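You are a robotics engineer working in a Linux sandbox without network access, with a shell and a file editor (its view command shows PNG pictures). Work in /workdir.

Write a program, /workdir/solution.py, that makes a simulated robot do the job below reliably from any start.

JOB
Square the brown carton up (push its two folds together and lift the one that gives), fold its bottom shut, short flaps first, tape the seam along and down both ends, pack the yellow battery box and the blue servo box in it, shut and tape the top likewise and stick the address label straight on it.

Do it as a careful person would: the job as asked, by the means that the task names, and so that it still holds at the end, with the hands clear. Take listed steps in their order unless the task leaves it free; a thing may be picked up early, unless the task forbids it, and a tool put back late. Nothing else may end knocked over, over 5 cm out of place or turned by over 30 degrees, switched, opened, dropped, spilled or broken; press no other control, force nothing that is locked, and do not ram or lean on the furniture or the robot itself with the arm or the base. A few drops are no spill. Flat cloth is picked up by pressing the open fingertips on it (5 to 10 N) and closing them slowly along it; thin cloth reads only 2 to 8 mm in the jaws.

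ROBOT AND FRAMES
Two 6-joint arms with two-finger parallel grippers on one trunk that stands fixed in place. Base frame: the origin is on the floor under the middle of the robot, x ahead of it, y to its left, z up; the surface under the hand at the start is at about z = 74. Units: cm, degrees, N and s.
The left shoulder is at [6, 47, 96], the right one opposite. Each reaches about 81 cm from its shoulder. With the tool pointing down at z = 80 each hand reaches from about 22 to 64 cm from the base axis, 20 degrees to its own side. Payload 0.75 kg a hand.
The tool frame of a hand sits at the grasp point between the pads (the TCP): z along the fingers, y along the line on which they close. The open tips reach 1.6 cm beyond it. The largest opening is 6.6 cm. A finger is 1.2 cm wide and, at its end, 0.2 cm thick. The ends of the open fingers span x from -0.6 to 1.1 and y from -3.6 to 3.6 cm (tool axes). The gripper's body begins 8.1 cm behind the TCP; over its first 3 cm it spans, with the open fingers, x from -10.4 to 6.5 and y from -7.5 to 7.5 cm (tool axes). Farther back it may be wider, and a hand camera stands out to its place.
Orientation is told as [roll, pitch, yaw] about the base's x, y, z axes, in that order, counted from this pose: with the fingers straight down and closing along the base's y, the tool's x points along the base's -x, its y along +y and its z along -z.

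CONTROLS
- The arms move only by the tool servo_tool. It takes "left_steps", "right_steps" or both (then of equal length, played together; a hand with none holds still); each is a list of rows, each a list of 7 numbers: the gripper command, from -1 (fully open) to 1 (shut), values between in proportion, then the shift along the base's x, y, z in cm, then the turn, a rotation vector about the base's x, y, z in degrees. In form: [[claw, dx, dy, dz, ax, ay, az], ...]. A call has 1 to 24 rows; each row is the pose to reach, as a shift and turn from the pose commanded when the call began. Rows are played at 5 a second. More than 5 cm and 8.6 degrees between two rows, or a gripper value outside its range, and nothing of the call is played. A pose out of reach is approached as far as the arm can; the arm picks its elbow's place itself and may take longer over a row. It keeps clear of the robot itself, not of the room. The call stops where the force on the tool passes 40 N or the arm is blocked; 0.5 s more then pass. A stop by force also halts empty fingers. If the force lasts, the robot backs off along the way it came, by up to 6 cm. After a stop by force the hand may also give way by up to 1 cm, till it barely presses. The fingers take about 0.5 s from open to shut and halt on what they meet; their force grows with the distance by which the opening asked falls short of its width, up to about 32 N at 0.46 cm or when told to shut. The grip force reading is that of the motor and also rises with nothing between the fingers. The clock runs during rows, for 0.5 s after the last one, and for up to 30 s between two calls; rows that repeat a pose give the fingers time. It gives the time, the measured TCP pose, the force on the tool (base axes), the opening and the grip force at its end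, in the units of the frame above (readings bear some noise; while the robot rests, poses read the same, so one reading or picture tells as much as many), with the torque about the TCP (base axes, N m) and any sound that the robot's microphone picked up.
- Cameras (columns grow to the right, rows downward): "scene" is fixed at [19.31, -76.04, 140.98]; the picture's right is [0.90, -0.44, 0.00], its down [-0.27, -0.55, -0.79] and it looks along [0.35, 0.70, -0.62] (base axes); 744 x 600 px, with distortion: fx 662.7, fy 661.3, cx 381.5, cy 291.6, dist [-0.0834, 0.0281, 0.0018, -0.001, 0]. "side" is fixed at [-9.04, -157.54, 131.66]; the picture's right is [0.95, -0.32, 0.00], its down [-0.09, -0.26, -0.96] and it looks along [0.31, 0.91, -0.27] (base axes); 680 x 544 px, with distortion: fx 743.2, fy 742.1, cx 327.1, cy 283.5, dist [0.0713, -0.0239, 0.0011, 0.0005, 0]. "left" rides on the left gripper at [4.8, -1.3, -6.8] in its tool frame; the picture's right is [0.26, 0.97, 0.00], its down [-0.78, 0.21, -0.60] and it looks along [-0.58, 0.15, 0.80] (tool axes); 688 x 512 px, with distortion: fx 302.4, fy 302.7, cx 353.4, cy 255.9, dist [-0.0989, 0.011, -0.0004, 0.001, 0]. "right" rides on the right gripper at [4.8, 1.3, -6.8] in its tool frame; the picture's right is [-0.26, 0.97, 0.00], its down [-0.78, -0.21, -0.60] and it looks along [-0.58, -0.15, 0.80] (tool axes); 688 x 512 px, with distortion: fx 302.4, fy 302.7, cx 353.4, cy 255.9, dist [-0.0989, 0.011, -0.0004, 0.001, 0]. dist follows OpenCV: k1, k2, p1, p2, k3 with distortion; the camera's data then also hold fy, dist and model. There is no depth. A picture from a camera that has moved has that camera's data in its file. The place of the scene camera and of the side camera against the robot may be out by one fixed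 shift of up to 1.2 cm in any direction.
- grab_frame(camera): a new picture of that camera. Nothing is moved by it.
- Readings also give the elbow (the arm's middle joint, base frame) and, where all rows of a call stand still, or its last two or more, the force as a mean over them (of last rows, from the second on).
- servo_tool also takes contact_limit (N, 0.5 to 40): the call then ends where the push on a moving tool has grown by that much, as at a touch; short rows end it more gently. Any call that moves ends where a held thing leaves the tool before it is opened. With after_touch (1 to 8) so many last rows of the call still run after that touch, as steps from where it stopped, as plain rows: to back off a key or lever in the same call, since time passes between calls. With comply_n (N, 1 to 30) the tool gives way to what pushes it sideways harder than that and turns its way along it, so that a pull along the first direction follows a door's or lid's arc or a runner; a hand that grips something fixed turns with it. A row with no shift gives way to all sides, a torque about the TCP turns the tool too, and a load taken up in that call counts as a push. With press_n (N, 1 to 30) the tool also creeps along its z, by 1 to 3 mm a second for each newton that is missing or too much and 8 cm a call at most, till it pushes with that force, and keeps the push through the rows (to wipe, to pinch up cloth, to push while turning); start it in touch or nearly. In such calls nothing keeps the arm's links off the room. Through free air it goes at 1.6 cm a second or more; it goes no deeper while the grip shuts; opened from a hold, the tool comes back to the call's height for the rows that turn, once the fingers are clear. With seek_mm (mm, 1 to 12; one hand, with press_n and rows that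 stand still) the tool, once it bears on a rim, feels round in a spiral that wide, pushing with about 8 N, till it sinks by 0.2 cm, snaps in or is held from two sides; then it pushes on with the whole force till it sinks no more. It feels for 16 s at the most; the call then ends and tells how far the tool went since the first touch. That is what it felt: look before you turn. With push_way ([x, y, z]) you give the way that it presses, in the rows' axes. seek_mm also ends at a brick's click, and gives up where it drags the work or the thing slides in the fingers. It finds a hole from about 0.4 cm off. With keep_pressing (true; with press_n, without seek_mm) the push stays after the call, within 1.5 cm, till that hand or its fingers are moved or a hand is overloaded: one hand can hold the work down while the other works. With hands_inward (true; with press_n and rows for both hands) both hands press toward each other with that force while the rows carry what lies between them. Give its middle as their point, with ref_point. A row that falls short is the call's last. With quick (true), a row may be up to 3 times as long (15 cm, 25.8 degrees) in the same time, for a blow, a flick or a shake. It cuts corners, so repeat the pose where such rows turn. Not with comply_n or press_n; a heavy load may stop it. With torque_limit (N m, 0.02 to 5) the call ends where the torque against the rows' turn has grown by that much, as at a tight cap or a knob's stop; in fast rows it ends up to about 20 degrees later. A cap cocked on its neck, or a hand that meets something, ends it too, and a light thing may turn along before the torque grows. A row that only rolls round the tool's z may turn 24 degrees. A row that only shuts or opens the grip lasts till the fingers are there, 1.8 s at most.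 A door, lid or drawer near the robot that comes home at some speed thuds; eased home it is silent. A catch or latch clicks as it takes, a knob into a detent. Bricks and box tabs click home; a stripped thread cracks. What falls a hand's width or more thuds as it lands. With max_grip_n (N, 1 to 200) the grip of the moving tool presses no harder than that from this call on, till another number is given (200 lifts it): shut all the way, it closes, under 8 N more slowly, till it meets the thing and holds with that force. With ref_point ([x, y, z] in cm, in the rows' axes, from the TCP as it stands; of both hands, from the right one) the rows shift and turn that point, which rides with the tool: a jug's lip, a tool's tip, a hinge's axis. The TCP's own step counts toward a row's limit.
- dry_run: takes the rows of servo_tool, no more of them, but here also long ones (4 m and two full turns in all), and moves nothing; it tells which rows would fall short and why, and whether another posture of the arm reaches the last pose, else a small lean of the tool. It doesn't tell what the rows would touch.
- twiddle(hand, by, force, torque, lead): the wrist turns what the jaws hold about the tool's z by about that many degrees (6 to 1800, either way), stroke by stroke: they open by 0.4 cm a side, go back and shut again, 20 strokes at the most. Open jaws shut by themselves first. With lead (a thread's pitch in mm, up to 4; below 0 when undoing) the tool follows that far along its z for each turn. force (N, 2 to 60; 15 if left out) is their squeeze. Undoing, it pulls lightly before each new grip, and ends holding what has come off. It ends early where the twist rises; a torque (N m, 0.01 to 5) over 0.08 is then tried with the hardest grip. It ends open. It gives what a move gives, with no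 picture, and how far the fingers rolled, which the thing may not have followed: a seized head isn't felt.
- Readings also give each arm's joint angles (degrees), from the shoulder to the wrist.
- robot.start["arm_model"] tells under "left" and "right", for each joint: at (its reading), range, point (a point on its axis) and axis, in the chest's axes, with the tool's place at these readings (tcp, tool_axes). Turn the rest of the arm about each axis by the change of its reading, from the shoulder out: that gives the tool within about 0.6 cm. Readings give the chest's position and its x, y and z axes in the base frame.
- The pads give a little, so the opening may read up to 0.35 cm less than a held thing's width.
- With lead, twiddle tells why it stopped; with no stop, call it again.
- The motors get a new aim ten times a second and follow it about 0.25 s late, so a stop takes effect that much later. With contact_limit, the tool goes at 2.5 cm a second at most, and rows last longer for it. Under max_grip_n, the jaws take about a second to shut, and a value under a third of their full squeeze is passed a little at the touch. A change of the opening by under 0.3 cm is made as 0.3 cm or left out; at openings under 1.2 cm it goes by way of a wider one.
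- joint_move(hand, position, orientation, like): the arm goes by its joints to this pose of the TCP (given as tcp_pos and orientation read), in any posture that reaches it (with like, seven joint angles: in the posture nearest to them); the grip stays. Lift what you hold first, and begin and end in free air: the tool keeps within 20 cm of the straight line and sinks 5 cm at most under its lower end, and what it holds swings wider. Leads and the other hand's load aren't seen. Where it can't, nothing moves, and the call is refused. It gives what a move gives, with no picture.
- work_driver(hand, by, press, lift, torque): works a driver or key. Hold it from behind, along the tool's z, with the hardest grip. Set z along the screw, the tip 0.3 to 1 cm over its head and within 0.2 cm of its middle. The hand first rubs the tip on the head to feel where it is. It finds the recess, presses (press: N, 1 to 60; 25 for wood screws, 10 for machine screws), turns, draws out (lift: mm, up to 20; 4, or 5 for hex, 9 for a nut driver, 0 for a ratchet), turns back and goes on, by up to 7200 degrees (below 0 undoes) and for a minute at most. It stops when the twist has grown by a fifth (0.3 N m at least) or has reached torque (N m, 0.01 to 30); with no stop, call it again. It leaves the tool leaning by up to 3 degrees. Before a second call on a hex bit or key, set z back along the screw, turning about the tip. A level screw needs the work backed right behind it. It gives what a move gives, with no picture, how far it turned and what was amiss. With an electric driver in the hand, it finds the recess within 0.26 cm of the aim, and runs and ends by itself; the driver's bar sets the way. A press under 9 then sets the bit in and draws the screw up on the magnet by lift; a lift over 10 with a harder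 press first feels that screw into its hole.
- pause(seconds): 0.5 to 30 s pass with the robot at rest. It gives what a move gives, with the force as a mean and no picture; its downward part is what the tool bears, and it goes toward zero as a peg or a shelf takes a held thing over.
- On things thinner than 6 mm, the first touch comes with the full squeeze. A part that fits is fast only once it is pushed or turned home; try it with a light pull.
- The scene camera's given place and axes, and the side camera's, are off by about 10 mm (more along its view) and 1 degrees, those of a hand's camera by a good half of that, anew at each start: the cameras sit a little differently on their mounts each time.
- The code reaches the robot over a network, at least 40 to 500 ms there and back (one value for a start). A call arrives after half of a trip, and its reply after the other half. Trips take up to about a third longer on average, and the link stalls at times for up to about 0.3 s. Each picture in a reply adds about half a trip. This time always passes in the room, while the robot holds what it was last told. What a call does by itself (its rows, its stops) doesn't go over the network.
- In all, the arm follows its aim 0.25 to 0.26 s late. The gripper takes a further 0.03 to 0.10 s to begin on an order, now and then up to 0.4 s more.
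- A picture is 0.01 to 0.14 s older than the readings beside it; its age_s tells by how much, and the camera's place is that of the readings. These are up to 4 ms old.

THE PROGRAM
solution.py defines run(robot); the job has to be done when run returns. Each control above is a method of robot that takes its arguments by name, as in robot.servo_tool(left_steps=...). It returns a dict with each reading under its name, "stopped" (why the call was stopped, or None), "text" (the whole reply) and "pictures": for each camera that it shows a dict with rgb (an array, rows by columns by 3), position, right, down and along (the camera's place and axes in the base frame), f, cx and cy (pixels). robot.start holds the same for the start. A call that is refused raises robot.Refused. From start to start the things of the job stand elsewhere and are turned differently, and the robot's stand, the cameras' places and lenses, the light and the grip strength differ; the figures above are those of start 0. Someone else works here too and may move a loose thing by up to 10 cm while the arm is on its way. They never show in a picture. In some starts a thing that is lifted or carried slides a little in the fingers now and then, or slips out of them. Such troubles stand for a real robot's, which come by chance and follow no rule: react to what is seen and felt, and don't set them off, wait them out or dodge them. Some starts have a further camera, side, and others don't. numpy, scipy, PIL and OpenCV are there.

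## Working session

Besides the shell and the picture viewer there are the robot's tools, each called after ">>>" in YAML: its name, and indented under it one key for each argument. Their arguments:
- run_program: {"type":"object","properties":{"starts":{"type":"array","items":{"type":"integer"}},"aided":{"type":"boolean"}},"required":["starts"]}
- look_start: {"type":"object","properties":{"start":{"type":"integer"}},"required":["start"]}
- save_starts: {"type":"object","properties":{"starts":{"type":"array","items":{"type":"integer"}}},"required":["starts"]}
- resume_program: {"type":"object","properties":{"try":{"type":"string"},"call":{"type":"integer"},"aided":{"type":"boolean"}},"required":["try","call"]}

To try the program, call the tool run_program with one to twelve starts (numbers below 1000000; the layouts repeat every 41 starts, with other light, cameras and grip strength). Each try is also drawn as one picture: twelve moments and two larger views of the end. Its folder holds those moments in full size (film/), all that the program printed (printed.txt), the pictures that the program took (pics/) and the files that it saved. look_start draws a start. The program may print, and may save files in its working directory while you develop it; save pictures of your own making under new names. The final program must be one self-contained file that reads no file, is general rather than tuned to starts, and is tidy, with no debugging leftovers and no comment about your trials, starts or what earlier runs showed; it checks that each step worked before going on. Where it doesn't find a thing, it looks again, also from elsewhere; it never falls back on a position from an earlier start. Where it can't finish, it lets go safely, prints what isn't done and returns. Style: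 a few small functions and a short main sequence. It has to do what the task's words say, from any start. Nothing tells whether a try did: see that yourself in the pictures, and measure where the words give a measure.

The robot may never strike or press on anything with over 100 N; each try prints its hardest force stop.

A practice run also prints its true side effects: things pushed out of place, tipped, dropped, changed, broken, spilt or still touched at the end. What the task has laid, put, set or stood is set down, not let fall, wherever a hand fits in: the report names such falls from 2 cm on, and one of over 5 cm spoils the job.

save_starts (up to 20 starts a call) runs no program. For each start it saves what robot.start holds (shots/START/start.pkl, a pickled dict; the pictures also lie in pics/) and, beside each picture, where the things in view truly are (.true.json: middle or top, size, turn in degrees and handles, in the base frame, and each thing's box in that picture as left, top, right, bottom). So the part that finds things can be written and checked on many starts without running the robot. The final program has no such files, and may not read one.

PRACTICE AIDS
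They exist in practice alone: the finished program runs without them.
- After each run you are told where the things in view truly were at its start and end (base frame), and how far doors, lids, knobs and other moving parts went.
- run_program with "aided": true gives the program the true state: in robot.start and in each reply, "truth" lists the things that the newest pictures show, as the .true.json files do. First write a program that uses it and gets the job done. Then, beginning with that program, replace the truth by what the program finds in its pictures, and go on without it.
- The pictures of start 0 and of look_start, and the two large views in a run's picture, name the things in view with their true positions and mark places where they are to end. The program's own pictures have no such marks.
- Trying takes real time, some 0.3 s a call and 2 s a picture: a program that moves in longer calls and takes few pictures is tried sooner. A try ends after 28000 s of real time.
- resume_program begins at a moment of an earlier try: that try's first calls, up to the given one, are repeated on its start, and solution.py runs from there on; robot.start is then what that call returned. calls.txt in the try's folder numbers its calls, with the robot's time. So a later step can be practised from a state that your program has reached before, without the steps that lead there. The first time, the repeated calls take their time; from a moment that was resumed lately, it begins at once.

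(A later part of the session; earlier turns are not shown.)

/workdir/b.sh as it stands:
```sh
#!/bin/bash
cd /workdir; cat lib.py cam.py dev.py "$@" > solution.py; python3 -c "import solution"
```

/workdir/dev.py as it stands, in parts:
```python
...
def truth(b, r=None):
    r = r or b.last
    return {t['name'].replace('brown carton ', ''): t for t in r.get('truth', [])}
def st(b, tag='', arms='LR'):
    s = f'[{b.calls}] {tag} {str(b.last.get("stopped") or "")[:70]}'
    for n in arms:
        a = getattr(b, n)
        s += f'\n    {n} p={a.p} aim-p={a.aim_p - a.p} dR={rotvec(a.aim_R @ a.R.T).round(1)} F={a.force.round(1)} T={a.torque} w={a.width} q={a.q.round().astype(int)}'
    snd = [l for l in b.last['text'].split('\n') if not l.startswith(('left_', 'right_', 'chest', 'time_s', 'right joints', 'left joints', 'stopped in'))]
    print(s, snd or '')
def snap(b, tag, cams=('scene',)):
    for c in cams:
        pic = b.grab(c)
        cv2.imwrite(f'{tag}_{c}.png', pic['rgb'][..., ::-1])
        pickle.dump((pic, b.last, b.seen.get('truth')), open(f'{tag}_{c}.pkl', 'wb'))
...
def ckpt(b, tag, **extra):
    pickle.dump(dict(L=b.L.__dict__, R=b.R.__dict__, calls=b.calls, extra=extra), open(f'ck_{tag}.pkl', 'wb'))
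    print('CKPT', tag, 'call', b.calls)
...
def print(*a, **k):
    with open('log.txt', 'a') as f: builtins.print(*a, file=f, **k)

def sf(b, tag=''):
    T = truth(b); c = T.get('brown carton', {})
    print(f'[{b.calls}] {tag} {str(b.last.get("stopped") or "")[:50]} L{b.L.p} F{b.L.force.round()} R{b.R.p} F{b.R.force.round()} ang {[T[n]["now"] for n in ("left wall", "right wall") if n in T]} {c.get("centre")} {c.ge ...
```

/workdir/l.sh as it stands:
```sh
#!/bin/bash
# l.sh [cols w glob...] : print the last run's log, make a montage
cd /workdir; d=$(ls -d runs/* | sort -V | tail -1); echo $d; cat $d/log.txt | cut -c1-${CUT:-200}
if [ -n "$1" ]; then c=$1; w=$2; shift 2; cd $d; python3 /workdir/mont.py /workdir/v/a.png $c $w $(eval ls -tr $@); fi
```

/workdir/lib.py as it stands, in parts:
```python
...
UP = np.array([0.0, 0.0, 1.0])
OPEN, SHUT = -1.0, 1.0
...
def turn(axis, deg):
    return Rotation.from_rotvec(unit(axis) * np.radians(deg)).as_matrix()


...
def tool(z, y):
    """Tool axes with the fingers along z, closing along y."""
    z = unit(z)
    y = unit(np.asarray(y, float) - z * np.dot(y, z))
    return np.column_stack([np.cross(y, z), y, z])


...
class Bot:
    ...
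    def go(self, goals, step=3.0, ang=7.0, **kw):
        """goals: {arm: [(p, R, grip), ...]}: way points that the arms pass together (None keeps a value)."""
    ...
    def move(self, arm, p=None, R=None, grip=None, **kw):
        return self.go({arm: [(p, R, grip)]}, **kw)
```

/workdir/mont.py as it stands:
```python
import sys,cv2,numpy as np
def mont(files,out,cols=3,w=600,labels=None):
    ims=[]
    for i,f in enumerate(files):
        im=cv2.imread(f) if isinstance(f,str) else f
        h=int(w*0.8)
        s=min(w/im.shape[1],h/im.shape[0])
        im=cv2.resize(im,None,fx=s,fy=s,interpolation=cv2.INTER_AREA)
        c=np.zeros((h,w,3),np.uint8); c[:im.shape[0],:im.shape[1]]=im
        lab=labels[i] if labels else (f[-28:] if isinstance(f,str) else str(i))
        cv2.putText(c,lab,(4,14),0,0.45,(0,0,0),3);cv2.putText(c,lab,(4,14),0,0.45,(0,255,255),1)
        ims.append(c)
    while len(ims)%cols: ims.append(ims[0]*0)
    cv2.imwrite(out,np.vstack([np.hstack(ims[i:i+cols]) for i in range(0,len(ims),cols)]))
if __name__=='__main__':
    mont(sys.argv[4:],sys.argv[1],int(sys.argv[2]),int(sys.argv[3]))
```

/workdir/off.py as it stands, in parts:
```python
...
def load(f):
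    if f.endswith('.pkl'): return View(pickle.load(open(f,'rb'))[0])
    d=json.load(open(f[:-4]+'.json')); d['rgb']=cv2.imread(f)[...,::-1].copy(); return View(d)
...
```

```bash
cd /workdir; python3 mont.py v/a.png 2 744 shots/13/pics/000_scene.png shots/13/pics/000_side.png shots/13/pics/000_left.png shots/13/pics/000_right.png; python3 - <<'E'
import json
for s in (13,38,1,30,27):
    d={}
    for c in ('scene','side','left','right'):
        for t in json.load(open(f'/workdir/shots/{s}/pics/000_{c}.true.json'))['things']: d[t['name']]=t
    print(s,[(n[:12],t.get('centre'),t.get('yaw')) for n,t in d.items() if 'flap' not in n and 'wall' not in n and 'inside' not in n])
E
```

```text
13 [('brown carton', [37.1, 2.3, 74.2], -90.0), ('yellow batte', [39.3, 23.6, 75.7], -106.0), ('blue servo b', [30.3, 22.1, 75.4], 24.0), ('address labe', [51.9, 19.0, 81.5], -102.0)]
38 [('brown carton', [39.0, 0.8, 74.2], -100.0), ('yellow batte', [49.6, 15.2, 75.7], -89.0), ('blue servo b', [59.3, -1.3, 75.4], 58.0), ('address labe', [58.0, 18.0, 81.5], -90.0)]
1 [('brown carton', [44.4, 2.7, 74.2], -99.0), ('yellow batte', [45.4, 21.2, 75.7], 25.0), ('blue servo b', [33.7, 26.7, 75.4], 150.0), ('address labe', [59.0, 22.5, 81.5], -81.0), ('red tape gun', [51.0, -29.2, 76.9], -1.0), ('label feeder', [61.6, 22.9, 77.7], -81.0)]
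30 [('brown carton', [37.3, 3.1, 74.2], -75.0), ('yellow batte', [45.0, 23.3, 75.7], 93.0), ('blue servo b', [37.5, 20.2, 75.4], -72.0), ('address labe', [57.4, 19.8, 81.5], -84.0)]
27 [('brown carton', [43.0, -13.5, 74.2], -90.0), ('yellow batte', [44.4, 4.4, 75.7], -138.0), ('blue servo b', [31.7, 4.0, 75.4], 152.0), ('address labe', [58.0, 8.0, 81.5], -90.0), ('label feeder', [60.6, 8.0, 77.7], -90.0)]
```

View /workdir/v/a.png

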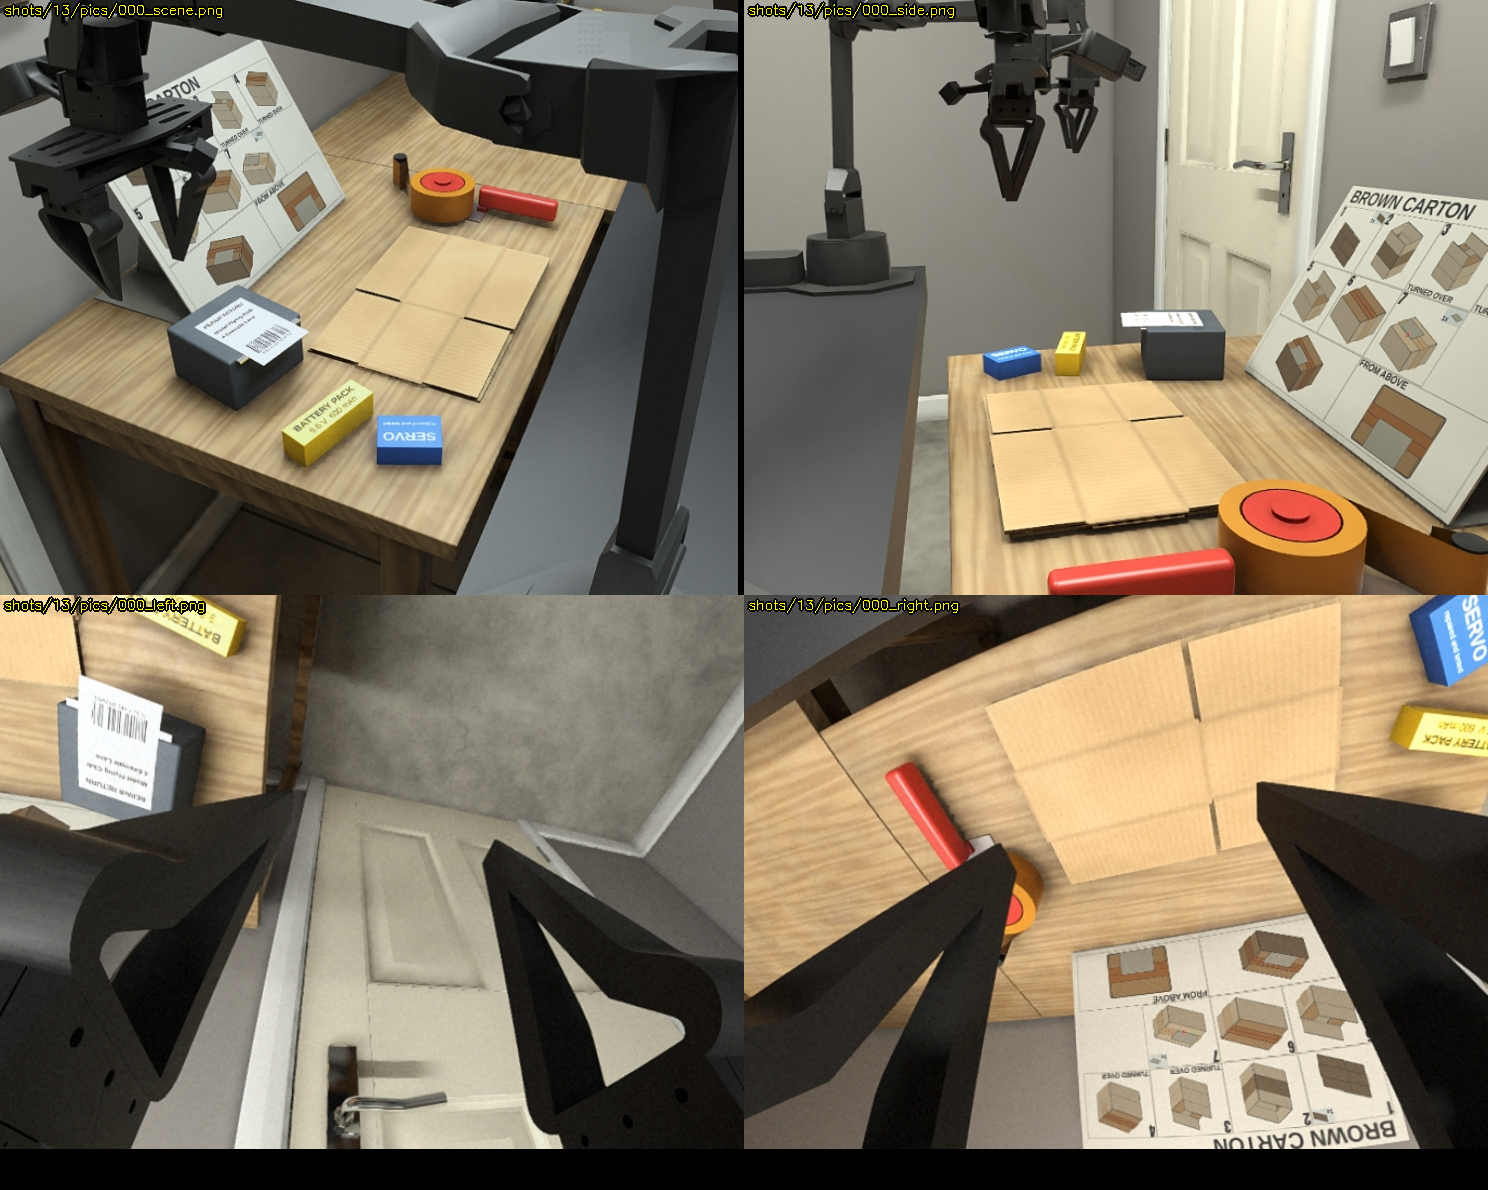

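```bash
cd /workdir; cat > e.py <<'E'
def settle(b, goals, tol=0.08, n=6):
    for _ in range(n):
        err = {a: p - a.p for a, p in goals.items()}
        if max(np.abs(e).max() for e in err.values()) < tol: break
        b.go({a: [(a.aim_p + np.where(np.abs(e) < tol, 0, e), None)] for a, e in err.items()})
def run(robot):
    b = Bot(robot); L, R = b.L, b.R
    def frame():
        T = truth(b); c = np.array(T['brown carton']['centre']); c[2] = 74
        u = turn(UP, T['brown carton']['yaw'])[:, 0]; h = np.cross(UP, u)
        return c, u, h
    c, u, h = frame()
    def P(a, d, z): return c + a * u + d * h + z * UP
    def pose(tip, Rm): return tip - 1.6 * Rm[:, 2], Rm
    lam = np.tan(np.radians(28))
    RL = tool(-UP + lam * u, -u); RR = tool(-UP - lam * u, -u)
    b.go({L: [(*pose(P(-12, 0, 10), RL), SHUT), pose(P(-12, 0, 2), RL)], R: [(*pose(P(25.5, 0, 10), RR), SHUT), pose(P(25.5, 0, 2), RR)]})
    z0 = {}
    for a in (L, R):
        b.move(a, a.aim_p - 4.5 * UP, step=0.4, contact_limit=5); z0[a] = a.p[2]
    st(b, 'touch')
    ckpt(b, 'a')
    for hl, hr in ((0.1, 0.6), (0.0, 0.45), (0.25, 0.8), (0.1, 0.3), (0.2, 0.6)):
        c, u, h = frame()
        gl = pose(P(-11.5, 0, 0), RL)[0]; gl[2] = z0[L] + hl
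        gr = pose(P(25.3, 0, 0), RR)[0]; gr[2] = z0[R] + hr
        b.go({L: [(gl, None)], R: [(gr, None)]})
        settle(b, {L: gl, R: gr}); sf(b, f'--- {hl} {hr} {z0[L]:.2f} {z0[R]:.2f}')
        for d in (1.3, 0.5, 0.5, 0.5, 0.5):
            why = b.go({L: [(L.aim_p + d * u, None)], R: [(R.aim_p - d * u, None)]}, step=0.5); sf(b)
            if why or truth(b)['right wall']['now'] > 5: break
        if truth(b)['right wall']['now'] > 5: break
        if hl == 0.1: snap(b, f'a{hr}', ['side'])
        b.go({L: [(gl, None)], R: [(gr, None)]})
    snap(b, 'b', ['scene', 'side'])
E
./b.sh e.py
```

```text
(no output)
```

>>> run_program:
  starts: [13]
  aided: true

```text
start 13: the program ran to its end; ended at 86 s after 72 calls; force stops 1, the hardest at 40 N; side effects: parcel is still touched; parcel left is still touched; picture: runs/014_start13/film.png
truly, at the start (base frame, cm): brown carton middle [37.1, 2.3, 74.2], turned -90.0 degrees; yellow battery box middle [39.3, 23.6, 75.7], turned -106.0 degrees; brown carton inside top [33.2, 2.3, 81.3], turned -90.0 degrees; blue servo box middle [30.3, 22.1, 75.4], turned 24.0 degrees; address label middle [51.9, 19.0, 81.5], turned -102.0 degrees; brown carton back bottom flap middle [29.0, -11.7, 75.1], turned to 0.0 degrees (shut 90.0, open 0.0); brown carton back wall middle [37.1, -11.7, 75.1], turned to 178.0 degrees (shut 90.0, open 0.0); brown carton right bottom flap middle [29.4, -14.7, 74.4], turned to -0.0 degrees (shut 90.0, open 0.0); brown carton front bottom flap middle [29.0, 2.3, 74.2], turned to 0.0 degrees (shut 90.0, open 0.0); brown carton left bottom flap middle [29.4, 5.3, 74.8], turned to 0.0 degrees (shut 90.0, open 0.0); brown carton right wall middle [37.2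, -14.8, 74.4], turned to 2.0 degrees (shut 90.0, open 0.0); brown carton left wall middle [37.1, 5.3, 74.8], turned to 2.0 degrees (shut 90.0, open 0.0); brown carton back top flap middle [45.3, -11.7, 75.1], turned to 0.0 degrees (shut 90.0, open 0.0); brown carton right top flap middle [44.9, -14.7, 74.4], turned to -0.0 degrees (shut 90.0, open 0.0); brown carton front top flap middle [45.3, 2.3, 74.2], turned to 0.0 degrees (shut 90.0, open 0.0); brown carton left top flap middle [44.9, 5.3, 74.8], turned to 0.0 degrees (shut 90.0, open 0.0)
truly, at the end (base frame, cm): brown carton middle [37.5, 0.6, 74.2], turned -88.0 degrees; yellow battery box middle [39.3, 23.6, 75.7], turned -106.0 degrees; brown carton inside top [33.6, 0.5, 81.3], turned -88.0 degrees; blue servo box middle [30.3, 22.1, 75.4], turned 24.0 degrees; address label middle [51.9, 19.0, 81.5], turned -102.0 degrees; brown carton left wall middle [37.4, 3.6, 74.8], turned to 2.0 degrees (shut 90.0, open 0.0); brown carton right wall middle [38.0, -16.4, 74.4], turned to 2.0 degrees (shut 90.0, open 0.0); red tape gun middle [43.0, -32.1, 76.9], turned -4.0 degrees; brown carton left bottom flap middle [29.7, 3.4, 74.8], turned to -0.0 degrees (shut 90.0, open 0.0); brown carton left top flap middle [45.2, 3.8, 74.8], turned to 0.0 degrees (shut 90.0, open 0.0); brown carton right bottom flap middle [30.3, -16.6, 74.5], turned to 0.5 degrees (shut 90.0, open 0.0); brown carton back wall middle [37.9, -13.4, 75.1], turned to 178.0 degrees (shut 90.0, open 0.0); brown carton front bottom flap middle [29.4, 0.4, 74.2], turned to 0.4 degrees (shut 90.0, open 0.0); brown carton right top flap middle [45.7, -16.2, 74.4], turned to 0.1 degrees (shut 90.0, open 0.0); brown carton front top flap middle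 [45.6, 0.8, 74.2], turned to 0.1 degrees (shut 90.0, open 0.0); brown carton back bottom flap middle [29.8, -13.6, 75.1], turned to -0.1 degrees (shut 90.0, open 0.0)
truly, parts that move: brown carton back bottom flap turns from 90 (shut) to 0 (open) degrees: 0 at the start, -0.1 to 0 on the way, -0.1 at the end; brown carton back wall turns from 90 (shut) to 0 (open) degrees: 178 at the start, 178 to 178 on the way, 178 at the end; brown carton right bottom flap turns from 90 (shut) to 0 (open) degrees: -0 at the start, -0 to 0.5 on the way, 0.5 at the end; brown carton front bottom flap turns from 90 (shut) to 0 (open) degrees: 0 at the start, 0 to 0.4 on the way, 0.4 at the end; brown carton left bottom flap turns from 90 (shut) to 0 (open) degrees: 0 at the start, 0 to 0 on the way, -0 at the end; brown carton right wall turns from 90 (shut) to 0 (open) degrees: 2 at the start, 2 to 2 on the way, 2 at the end; brown carton left wall turns from 90 (shut) to 0 (open) degrees: 2 at the start, 2 to 2 on the way, 2 at the end; brown carton back top flap turns from 90 (shut) to 0 (open) degrees: 0 at the start, 0 to 0 on the way, -0 at the end
```

```bash
cd /workdir; ./l.sh 2 700 '*_side.png' 'b_scene.png'
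```

```text
runs/014_start13
[3] touch stopped in row 8 (right hand): the force on the tool changed by as muc
    L p=[36.78 15.29 76.07] aim-p=[ 0.03  0.01 -0.01] dR=[0.1 0.2 0.7] F=[ 0.1  0.4 -0.6] T=[ 0.02 -0.07  0.07] w=0.0 q=[ 36  32 113  53  28 -10]
    R p=[ 36.83 -24.14  76.1 ] aim-p=[0. 0. 0.] dR=[0. 0. 0.] F=[-0.1  0.6 -2.2] T=[-0.09 -0.17 -0.15] w=0.0 q=[ 23  28 124  59  31 -30] 
CKPT a call 3
[10] --- 0.1 0.6 76.06 76.10  L[37.17 14.45 76.19] F[ 2. -1.  1.] R[ 37.43 -23.49  77.01] F[ 5.  2. -1.] ang [2.0, 2.0] [37.1, 2.3, 74.2] -90.0 tilt 0
[11]   L[36.87 13.63 76.1 ] F[-5.  6.  5.] R[ 37.04 -22.56  77.08] F[-4. -3.  1.] ang [2.0, 2.0] [37.1, 2.3, 74.2] -90.0 tilt 0
[12]   L[36.88 13.12 76.11] F[-6.  5.  4.] R[ 37.07 -22.09  77.16] F[-4. -3.  2.] ang [2.0, 2.0] [37.1, 2.2, 74.2] -90.0 tilt 0
[13]   L[36.91 12.64 76.13] F[-6.  6.  3.] R[ 37.12 -21.55  77.31] F[-5. -3.  2.] ang [2.0, 2.0] [37.1, 1.7, 74.2] -90.0 tilt 0
[14]   L[36.98 12.27 76.12] F[-6.  7.  6.] R[ 37.2  -21.07  77.41] F[-7. -3.  2.] ang [2.0, 2.0] [37.2, 1.4, 74.2] -90.0 tilt 0
[15]   L[37.03 11.75 76.13] F[-7.  9.  6.] R[ 37.22 -20.6   77.38] F[-5. -4.  3.] ang [2.0, 2.0] [37.2, 0.8, 74.2] -90.0 tilt 0
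[24] --- 0.0 0.45 76.06 76.10  L[37.3  12.83 76.1 ] F[ 6. -6.  3.] R[ 37.16 -25.33  76.58] F[ 2.  0. -3.] ang [2.0, 2.0] [37.2, 0.7, 74.2] -90.0 tilt 0
[25]   L[37.3  12.59 76.11] F[-8. 13. 11.] R[ 37.   -24.02  76.85] F[-3. -2. -1.] ang [2.0, 2.0] [37.2, 0.7, 74.2] -90.0 tilt 0
[26]   L[37.31 11.97 76.13] F[-6. 10. 10.] R[ 37.09 -23.48  77.  ] F[-4. -2. -0.] ang [2.0, 2.0] [37.2, 0.7, 74.2] -90.0 tilt 0
[27]   L[37.28 11.53 76.15] F[-6. 12.  9.] R[ 37.05 -22.99  77.12] F[-3. -2.  0.] ang [2.0, 2.0] [37.2, 0.6, 74.2] -90.0 tilt 0
[28]   L[37.36 11.05 76.15] F[-8. 12.  8.] R[ 37.02 -22.46  77.21] F[-4. -3.  2.] ang [2.0, 2.0] [37.2, 0.1, 74.2] -90.0 tilt 0
[29]   L[37.4  10.56 76.15] F[-6. 12. 11.] R[ 37.19 -21.91  77.42] F[-5. -4.  3.] ang [2.0, 2.0] [37.3, -0.3, 74.2] -90.0 tilt 0
[37] --- 0.25 0.8 76.06 76.10  L[37.24 11.88 76.14] F[ 2. -2.  2.] R[ 37.32 -26.55  77.09] F[-3. -1. -1.] ang [2.0, 2.0] [37.3, -0.5, 74.2] -90.0 tilt 0
[38]   L[37.23 11.32 76.16] F[-6. 10.  8.] R[ 37.48 -25.29  77.44] F[-4. -3.  1.] ang [2.0, 2.0] [37.3, -0.5, 74.2] -90.0 tilt 0
[39]   L[37.25 10.74 76.13] F[-6.  9.  6.] R[ 37.51 -24.73  77.57] F[-5. -3.  2.] ang [2.0, 2.0] [37.3, -0.5, 74.2] -90.0 tilt 0
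[40]   L[37.29 10.27 76.15] F[-6. 10.  7.] R[ 37.57 -24.21  77.67] F[-4. -2.  3.] ang [2.0, 2.0] [37.3, -0.6, 74.2] -90.0 tilt 0
[41]   L[37.36  9.86 76.15] F[-9. 13. 11.] R[ 37.62 -23.7   77.8 ] F[-5. -2.  3.] ang [2.0, 2.0] [37.3, -1.0, 74.2] -90.0 tilt 0
[42]   L[37.44  9.31 76.18] F[-8. 11.  8.] R[ 37.62 -23.15  77.76] F[-6. -3.  3.] ang [2.0, 2.0] [37.3, -1.6, 74.2] -90.0 tilt 0
[50] --- 0.1 0.3 76.06 76.10  L[37.35 10.54 76.15] F[-2.  2.  2.] R[ 37.25 -27.71  76.31] F[ 2. -1.  2.] ang [2.0, 2.0] [37.3, -1.6, 74.2] -90.0 tilt 0
[51]   L[37.33  9.66 76.16] F[-7.  8.  5.] R[ 36.79 -26.71  76.09] F[-5. -3.  4.] ang [2.0, 2.0] [37.3, -1.4, 74.2] -90.0 tilt 0
[52]   L[37.48  9.44 76.17] F[-9. 15.  9.] R[ 36.92 -26.62  75.93] F[-7. -9.  6.] ang [2.0, 2.0] [37.4, -1.4, 74.2] -91.0 tilt 0
[53]   L[37.7   9.32 76.19] F[-10.  23.  13.] R[ 37.09 -26.65  75.9 ] F[ -8. -16.   9.] ang [2.0, 2.0] [37.6, -1.5, 74.2] -91.0 tilt 0
[54]   L[37.85  9.25 76.18] F[-11.  28.  16.] R[ 37.28 -26.67  75.88] F[ -9. -25.  12.] ang [2.0, 2.0] [37.8, -1.5, 74.2] -91.0 tilt 0
[55]  stopped in row 1 (left hand): the force on the too L[38.1   9.18 76.17] F[ 1. -1.  4.] R[ 37.44 -26.73  75.62] F[ 3.  1. -2.] ang [2.0, 2.0] [38.0, -1.6, 74.2] -91.0 tilt 0
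[64] --- 0.2 0.6 76.06 76.10  L[37.59 11.61 76.52] F[-4.  4.  1.] R[ 37.65 -26.44  76.79] F[ 6.  2. -5.] ang [2.0, 2.0] [37.5, 0.8, 74.4] -91.0 tilt 1
[65]   L[37.72 10.22 76.97] F[-6.  6.  2.] R[ 37.23 -25.51  76.84] F[-2. -2. -3.] ang [2.0, 2.0] [37.8, -0.5, 74.6] -90.0 tilt 2
[66]   L[37.72  9.8  76.97] F[-8.  6.  2.] R[ 37.28 -25.01  76.95] F[-2. -2. -1.] ang [2.0, 2.0] [37.8, -1.0, 74.6] -90.0 tilt 2
[67]   L[37.79  9.27 77.07] F[-5.  6.  3.] R[ 37.38 -24.61  77.09] F[-3. -2. -1.] ang [2.0, 2.0] [37.9, -1.5, 74.7] -90.0 tilt 2
[68]   L[37.88  8.82 76.98] F[-6.  7.  2.] R[ 37.47 -24.    77.24] F[-3. -2.  1.] ang [2.0, 2.0] [38.0, -1.9, 74.6] -90.0 tilt 2
[69]   L[37.81  8.31 76.94] F[-6.  9.  3.] R[ 37.61 -23.51  77.42] F[-3. -3.  1.] ang [2.0, 2.0] [38.1, -2.4, 74.6] -89.0 tilt 2
```

View /workdir/v/a.png

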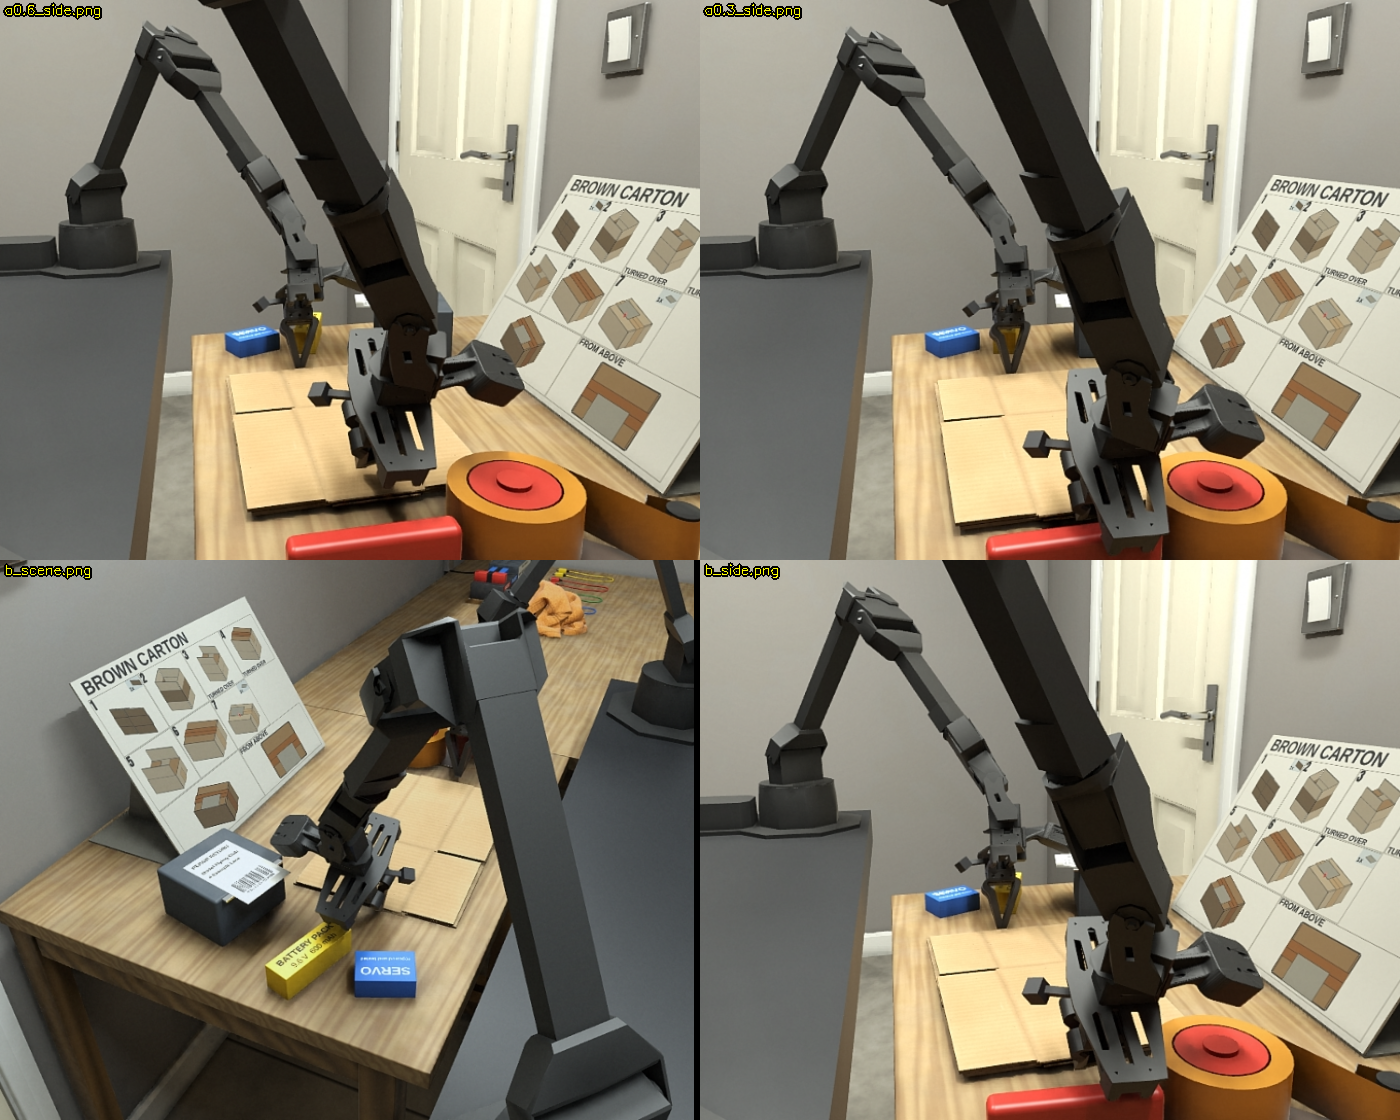

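```bash
cd /workdir; cat > e.py <<'E'
def run(robot):
    b = Bot(robot); L, R = b.L, b.R
    def frame():
        T = truth(b); c = np.array(T['brown carton']['centre']); c[2] = 74
        u = turn(UP, T['brown carton']['yaw'])[:, 0]; h = np.cross(UP, u)
        return c, u, h
    c, u, h = frame()
    def P(a, d, z): return c + a * u + d * h + z * UP
    def pose(tip, Rm): return tip - 1.6 * Rm[:, 2], Rm
    lam = np.tan(np.radians(28))
    RL = tool(-UP + lam * u, -u); RR = tool(-UP - lam * u, -u)
    b.go({L: [(*pose(P(-12, 0, 10), RL), SHUT), pose(P(-12, 0, 2), RL)], R: [(*pose(P(26.5, 0, 10), RR), SHUT), pose(P(26.5, 0, 2), RR)]})
    z0 = {}
    for a in (L, R):
        b.move(a, a.aim_p - 4.5 * UP, step=0.4, contact_limit=5); z0[a] = a.p[2]
    st(b, 'touch')
    for hl, hr in ((0.05, 0.4), (0.05, 0.55), (0.05, 0.3)):
        c, u, h = frame()
        gl = pose(P(-11.5, 0, 0), RL)[0]; gl[2] = z0[L] + hl
        gr = pose(P(26.3, 0, 0), RR)[0]; gr[2] = z0[R] + hr
        b.go({L: [(gl, None)], R: [(gr, None)]})
        sf(b, f'--- {hl} {hr} {z0[L]:.2f} {z0[R]:.2f}')
        for k in range(14):
            why = b.go({L: [(L.aim_p + (0.15 if k < 9 else 0.3) * u + 0.7 * (gl[2] - L.p[2]) * UP * (k < 7), None)], R: [(R.aim_p - 0.35 * u + 0.7 * (gr[2] - R.p[2]) * UP * (k < 7), None)]}, step=0.5)
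            if k > 3: sf(b, f'{R.aim_p[2]:.2f}')
            if why or truth(b)['right wall']['now'] > 5 or R.force @ u > 28: break
        if truth(b)['right wall']['now'] > 5: break
        for k in range(3):
            b.move(R, R.aim_p + 0.6 * UP); sf(b, 'lift')
        if truth(b)['right wall']['now'] > 5: break
        snap(b, f'a{hr}', ['right'])
        b.go({L: [(gl, None)], R: [(gr, None)]})
    snap(b, 'b', ['scene', 'side'])
E
./b.sh e.py
```

```text
(no output)
```

>>> run_program:
  starts: [13]
  aided: true

```text
start 13: the program ran to its end; ended at 75 s after 64 calls; force stops 1, the hardest at 40 N; side effects: parcel is still touched; parcel back is still touched; parcel left is still touched; picture: runs/015_start13/film.png
truly, at the start (base frame, cm): brown carton middle [37.1, 2.3, 74.2], turned -90.0 degrees; yellow battery box middle [39.3, 23.6, 75.7], turned -106.0 degrees; brown carton inside top [33.2, 2.3, 81.3], turned -90.0 degrees; blue servo box middle [30.3, 22.1, 75.4], turned 24.0 degrees; address label middle [51.9, 19.0, 81.5], turned -102.0 degrees; brown carton back bottom flap middle [29.0, -11.7, 75.1], turned to 0.0 degrees (shut 90.0, open 0.0); brown carton back wall middle [37.1, -11.7, 75.1], turned to 178.0 degrees (shut 90.0, open 0.0); brown carton right bottom flap middle [29.4, -14.7, 74.4], turned to -0.0 degrees (shut 90.0, open 0.0); brown carton front bottom flap middle [29.0, 2.3, 74.2], turned to 0.0 degrees (shut 90.0, open 0.0); brown carton left bottom flap middle [29.4, 5.3, 74.8], turned to 0.0 degrees (shut 90.0, open 0.0); brown carton right wall middle [37.2, -14.8, 74.4], turned to 2.0 degrees (shut 90.0, open 0.0); brown carton left wall middle [37.1, 5.3, 74.8], turned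 to 2.0 degrees (shut 90.0, open 0.0); brown carton back top flap middle [45.3, -11.7, 75.1], turned to 0.0 degrees (shut 90.0, open 0.0); brown carton right top flap middle [44.9, -14.7, 74.4], turned to -0.0 degrees (shut 90.0, open 0.0); brown carton front top flap middle [45.3, 2.3, 74.2], turned to 0.0 degrees (shut 90.0, open 0.0); brown carton left top flap middle [44.9, 5.3, 74.8], turned to 0.0 degrees (shut 90.0, open 0.0)
truly, at the end (base frame, cm): brown carton middle [36.6, -0.6, 74.7], turned -90.0 degrees; yellow battery box middle [39.3, 23.6, 75.7], turned -106.0 degrees; brown carton inside top [32.6, -0.5, 81.8], turned -90.0 degrees; blue servo box middle [30.3, 22.1, 75.4], turned 24.0 degrees; address label middle [51.9, 19.0, 81.5], turned -102.0 degrees; brown carton left wall middle [36.6, 2.4, 75.3], turned to 2.0 degrees (shut 90.0, open 0.0); brown carton right wall middle [36.6, -17.6, 75.1], turned to 2.0 degrees (shut 90.0, open 0.0); red tape gun middle [42.9, -31.5, 76.9], turned -1.0 degrees; brown carton left bottom flap middle [28.9, 2.4, 75.2], turned to 0.0 degrees (shut 90.0, open 0.0); brown carton back wall middle [36.6, -14.6, 75.7], turned to 178.0 degrees (shut 90.0, open 0.0); brown carton right bottom flap middle [28.9, -17.6, 75.0], turned to -0.0 degrees (shut 90.0, open 0.0); brown carton left top flap middle [44.3, 2.4, 75.3], turned to 0.0 degrees (shut 90.0, open 0.0); brown carton front bottom flap middle [28.5, -0.6, 74.6], turned to 0.0 degrees (shut 90.0, open 0.0); brown carton back top flap middle [44.7, -14.6, 75.7], turned to 0.0 degrees (shut 90.0, open 0.0); brown carton back bottom flap middle [28.5, -14.6, 75.6], turned to 0.0 degrees (shut 90.0, open 0.0); brown carton front top flap middle [44.7, -0.6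, 74.7], turned to 0.1 degrees (shut 90.0, open 0.0)
truly, parts that move: brown carton back bottom flap turns from 90 (shut) to 0 (open) degrees: 0 at the start, 0 to 0 on the way, 0 at the end; brown carton back wall turns from 90 (shut) to 0 (open) degrees: 178 at the start, 178 to 178 on the way, 178 at the end; brown carton right bottom flap turns from 90 (shut) to 0 (open) degrees: -0 at the start, -0 to -0 on the way, -0 at the end; brown carton front bottom flap turns from 90 (shut) to 0 (open) degrees: 0 at the start, 0 to 0 on the way, 0 at the end; brown carton left bottom flap turns from 90 (shut) to 0 (open) degrees: 0 at the start, 0 to 0 on the way, 0 at the end; brown carton right wall turns from 90 (shut) to 0 (open) degrees: 2 at the start, 2 to 2 on the way, 2 at the end; brown carton left wall turns from 90 (shut) to 0 (open) degrees: 2 at the start, 2 to 2 on the way, 2 at the end; brown carton back top flap turns from 90 (shut) to 0 (open) degrees: 0 at the start, 0 to 0 on the way, 0 at the end
```

```bash
cd /workdir; ./l.sh 2 700 '*_right.png' 'b_scene.png'
```

```text
runs/015_start13
[3] touch stopped in row 8 (right hand): the force on the tool changed by as muc
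    L p=[37.   15.13 76.07] aim-p=[ 0.    0.01 -0.01] dR=[-0.1 -0.  -0. ] F=[0.5 0.8 0.4] T=[-0.01  0.06  0.  ] w=0.0 q=[ 36  32 113  54  27 -11]
    R p=[ 36.84 -25.11  76.25] aim-p=[0. 0. 0.] dR=[0. 0. 0.] F=[-0.4  0.6 -2.3] T=[-0.1  -0.17 -0.15] w=0.0 q=[ 22  27 124  60  32 -31] 
[4] --- 0.05 0.4 76.06 76.25  L[37.05 14.8  76.21] F[-5.  3.  2.] R[ 36.78 -25.07  76.23] F[-2. -0. -5.] ang [2.0, 2.0] [37.1, 2.3, 74.2] -90.0 tilt 0
[9] 77.15  L[36.98 13.95 76.12] F[-5.  6.  4.] R[ 36.76 -23.22  76.87] F[-2. -1. -2.] ang [2.0, 2.0] [37.1, 2.3, 74.2] -90.0 tilt 0
[10] 76.99  L[37.06 13.8  76.08] F[-7.  6.  6.] R[ 36.96 -22.72  77.07] F[-3. -2.  0.] ang [2.0, 2.0] [37.1, 2.3, 74.2] -90.0 tilt 0
[11] 76.70  L[37.08 13.75 76.09] F[-6.  8.  6.] R[ 37.33 -22.34  77.28] F[-5. -3.  1.] ang [2.0, 2.0] [37.1, 2.3, 74.2] -90.0 tilt 0
[12] 76.70  L[37.04 13.49 76.14] F[-5.  6.  3.] R[ 37.24 -22.08  77.3 ] F[-5. -3.  3.] ang [2.0, 2.0] [37.1, 2.3, 74.2] -90.0 tilt 0
[13] 76.70  L[37.04 13.45 76.1 ] F[-6.  7.  6.] R[ 37.08 -21.62  77.33] F[-5. -3.  2.] ang [2.0, 2.0] [37.1, 2.3, 74.2] -90.0 tilt 0
[14] 76.70  L[37.09 13.25 76.11] F[-6.  7.  6.] R[ 37.19 -21.34  77.37] F[-5. -3.  3.] ang [2.0, 2.0] [37.1, 2.3, 74.2] -90.0 tilt 0
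[15] 76.70  L[37.13 13.01 76.11] F[-6. 10.  7.] R[ 37.21 -20.95  77.38] F[-6. -3.  3.] ang [2.0, 2.0] [37.2, 2.0, 74.2] -90.0 tilt 0
[16] 76.70  L[37.18 12.76 76.1 ] F[-8. 12.  9.] R[ 37.21 -20.6   77.34] F[-5. -4.  3.] ang [2.0, 2.0] [37.2, 1.8, 74.2] -90.0 tilt 0
[17] 76.70  L[37.18 12.51 76.13] F[-5. 10.  8.] R[ 37.19 -20.26  77.37] F[-4. -4.  3.] ang [2.0, 2.0] [37.2, 1.6, 74.2] -90.0 tilt 0
[18] 76.70  L[37.25 12.2  76.13] F[-7. 11.  9.] R[ 37.19 -19.97  77.32] F[-5. -3.  3.] ang [2.0, 2.0] [37.2, 1.3, 74.2] -90.0 tilt 0
[19] lift  L[37.28 12.08 76.14] F[-6.  8.  5.] R[ 37.12 -20.08  77.26] F[-3. -1. -1.] ang [2.0, 2.0] [37.2, 1.1, 74.2] -90.0 tilt 0
[20] lift  L[37.29 12.03 76.14] F[-5.  8.  7.] R[ 36.9  -20.16  77.22] F[-3. -1. -4.] ang [2.0, 2.0] [37.2, 1.1, 74.2] -90.0 tilt 0
[21] lift  L[37.27 12.01 76.14] F[-5.  8.  6.] R[ 36.87 -20.17  77.71] F[-1.  0. -6.] ang [2.0, 2.0] [37.2, 1.0, 74.2] -90.0 tilt 0
[24] --- 0.05 0.55 76.06 76.25  L[37.11 13.4  76.34] F[-6.  5.  3.] R[ 37.46 -26.01  76.54] F[ 6.  2. -6.] ang [2.0, 2.0] [37.2, 1.0, 74.2] -90.0 tilt 0
[29] 77.11  L[37.18 12.58 76.15] F[-6.  5.  2.] R[ 36.85 -24.52  76.89] F[-2. -1. -3.] ang [2.0, 2.0] [37.2, 1.0, 74.2] -90.0 tilt 0
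[30] 77.05  L[37.15 12.52 76.14] F[-4.  4.  3.] R[ 36.93 -24.2   77.  ] F[-3. -2. -1.] ang [2.0, 2.0] [37.2, 1.0, 74.2] -90.0 tilt 0
[31] 76.91  L[37.19 12.37 76.12] F[-6.  5.  2.] R[ 36.97 -23.78  77.07] F[-3. -3.  2.] ang [2.0, 2.0] [37.2, 1.0, 74.2] -90.0 tilt 0
[32] 76.91  L[37.22 12.21 76.11] F[-7. 10.  7.] R[ 37.07 -23.4   77.2 ] F[-4. -2.  1.] ang [2.0, 2.0] [37.2, 1.0, 74.2] -90.0 tilt 0
[33] 76.91  L[37.24 12.17 76.11] F[-6.  7.  6.] R[ 37.14 -23.01  77.3 ] F[-5. -3.  1.] ang [2.0, 2.0] [37.2, 1.0, 74.2] -90.0 tilt 0
[34] 76.91  L[37.2  11.89 76.14] F[-6.  7.  4.] R[ 37.11 -22.72  77.35] F[-5. -3.  2.] ang [2.0, 2.0] [37.2, 0.9, 74.2] -90.0 tilt 0
[35] 76.91  L[37.27 11.64 76.15] F[-5.  6.  4.] R[ 37.18 -22.29  77.48] F[-5. -3.  3.] ang [2.0, 2.0] [37.2, 0.7, 74.2] -90.0 tilt 0
[36] 76.91  L[37.28 11.34 76.13] F[-6.  9.  5.] R[ 37.2  -21.88  77.59] F[-6. -3.  3.] ang [2.0, 2.0] [37.2, 0.4, 74.2] -90.0 tilt 0
[37] 76.91  L[37.3  11.12 76.15] F[-5.  8.  4.] R[ 37.28 -21.59  77.51] F[-6. -3.  3.] ang [2.0, 2.0] [37.2, 0.2, 74.2] -90.0 tilt 0
[38] 76.91  L[37.35 10.72 76.15] F[-7.  8.  5.] R[ 37.19 -21.16  77.57] F[-5. -4.  3.] ang [2.0, 2.0] [37.3, -0.2, 74.2] -90.0 tilt 0
[39] lift  L[37.36 10.67 76.15] F[-6.  6.  4.] R[ 37.16 -21.32  77.52] F[-4. -2. -1.] ang [2.0, 2.0] [37.3, -0.2, 74.2] -90.0 tilt 0
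[40] lift  L[37.37 10.67 76.15] F[-6.  5.  4.] R[ 36.95 -21.4   77.5 ] F[-2. -1. -6.] ang [2.0, 2.0] [37.3, -0.3, 74.2] -90.0 tilt 0
[41] lift  L[37.37 10.64 76.15] F[-4.  5.  4.] R[ 37.01 -21.4   78.05] F[-0.  0. -5.] ang [2.0, 2.0] [37.3, -0.3, 74.2] -90.0 tilt 0
[44] --- 0.05 0.3 76.06 76.25  L[37.41 12.03 76.39] F[-5.  5.  2.] R[ 37.7  -27.24  76.95] F[ 3.  2. -2.] ang [2.0, 2.0] [37.3, -0.4, 74.2] -90.0 tilt 0
[49] 75.84  L[37.35 11.33 76.13] F[-7.  9.  6.] R[ 37.33 -25.75  76.49] F[-4. -3.  4.] ang [2.0, 2.0] [37.3, -0.4, 74.2] -90.0 tilt 0
[50] 75.89  L[37.41 11.22 76.15] F[-7.  9.  8.] R[ 37.31 -25.4   76.56] F[-5. -3.  2.] ang [2.0, 2.0] [37.3, -0.2, 74.2] -90.0 tilt 0
[51] 75.88  L[37.45 11.05 76.16] F[-8.  9.  7.] R[ 37.32 -25.11  76.55] F[-5. -3.  4.] ang [2.0, 2.0] [37.3, 0.1, 74.2] -90.0 tilt 0
[52] 75.88  L[37.51 11.01 76.14] F[-7. 10.  8.] R[ 37.42 -25.11  76.53] F[-5. -8.  3.] ang [2.0, 2.0] [37.3, 0.1, 74.2] -91.0 tilt 0
[53] 75.88  L[37.53 11.01 76.13] F[-9. 13.  9.] R[ 37.52 -25.05  76.43] F[ -7. -12.   5.] ang [2.0, 2.0] [37.4, 0.1, 74.2] -91.0 tilt 0
[54] 75.88  L[37.59 11.   76.15] F[-11.  19.  13.] R[ 37.64 -25.01  76.42] F[ -6. -16.   5.] ang [2.0, 2.0] [37.4, 0.2, 74.2] -90.0 tilt 0
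[55] 75.88  L[37.67 10.98 76.14] F[-13.  25.  17.] R[ 37.71 -24.99  76.4 ] F[ -6. -21.   8.] ang [2.0, 2.0] [37.5, 0.1, 74.2] -90.0 tilt 0
[56] 75.88  L[37.76 10.95 76.15] F[-15.  29.  18.] R[ 37.79 -25.    76.35] F[ -9. -26.  13.] ang [2.0, 2.0] [37.6, 0.1, 74.2] -91.0 tilt 0
[57] 76.34 stopped in row 1 (left hand): the force on the too L[37.84 10.95 76.16] F[-1.  3.  5.] R[ 37.97 -25.01  76.34] F[ 2. -1.  3.] ang [2.0, 2.0] [37.7, 0.1, 74.2] -90.0 tilt 0
[58] lift  L[37.79 10.9  76.17] F[-0. -2.  0.] R[ 37.83 -25.07  76.36] F[ 3.  2. -4.] ang [2.0, 2.0] [37.6, 0.1, 74.2] -91.0 tilt 0
[59] lift  L[37.76 10.85 76.17] F[ 0. -1.  1.] R[ 37.7  -25.08  76.71] F[ 2.  2. -7.] ang [2.0, 2.0] [37.6, 0.0, 74.3] -91.0 tilt 1
[60] lift  L[37.75 10.84 76.17] F[ 1. -1. -0.] R[ 37.74 -25.07  77.39] F[ 6.  3. -7.] ang [2.0, 2.0] [37.6, 0.0, 74.5] -91.0 tilt 2
```

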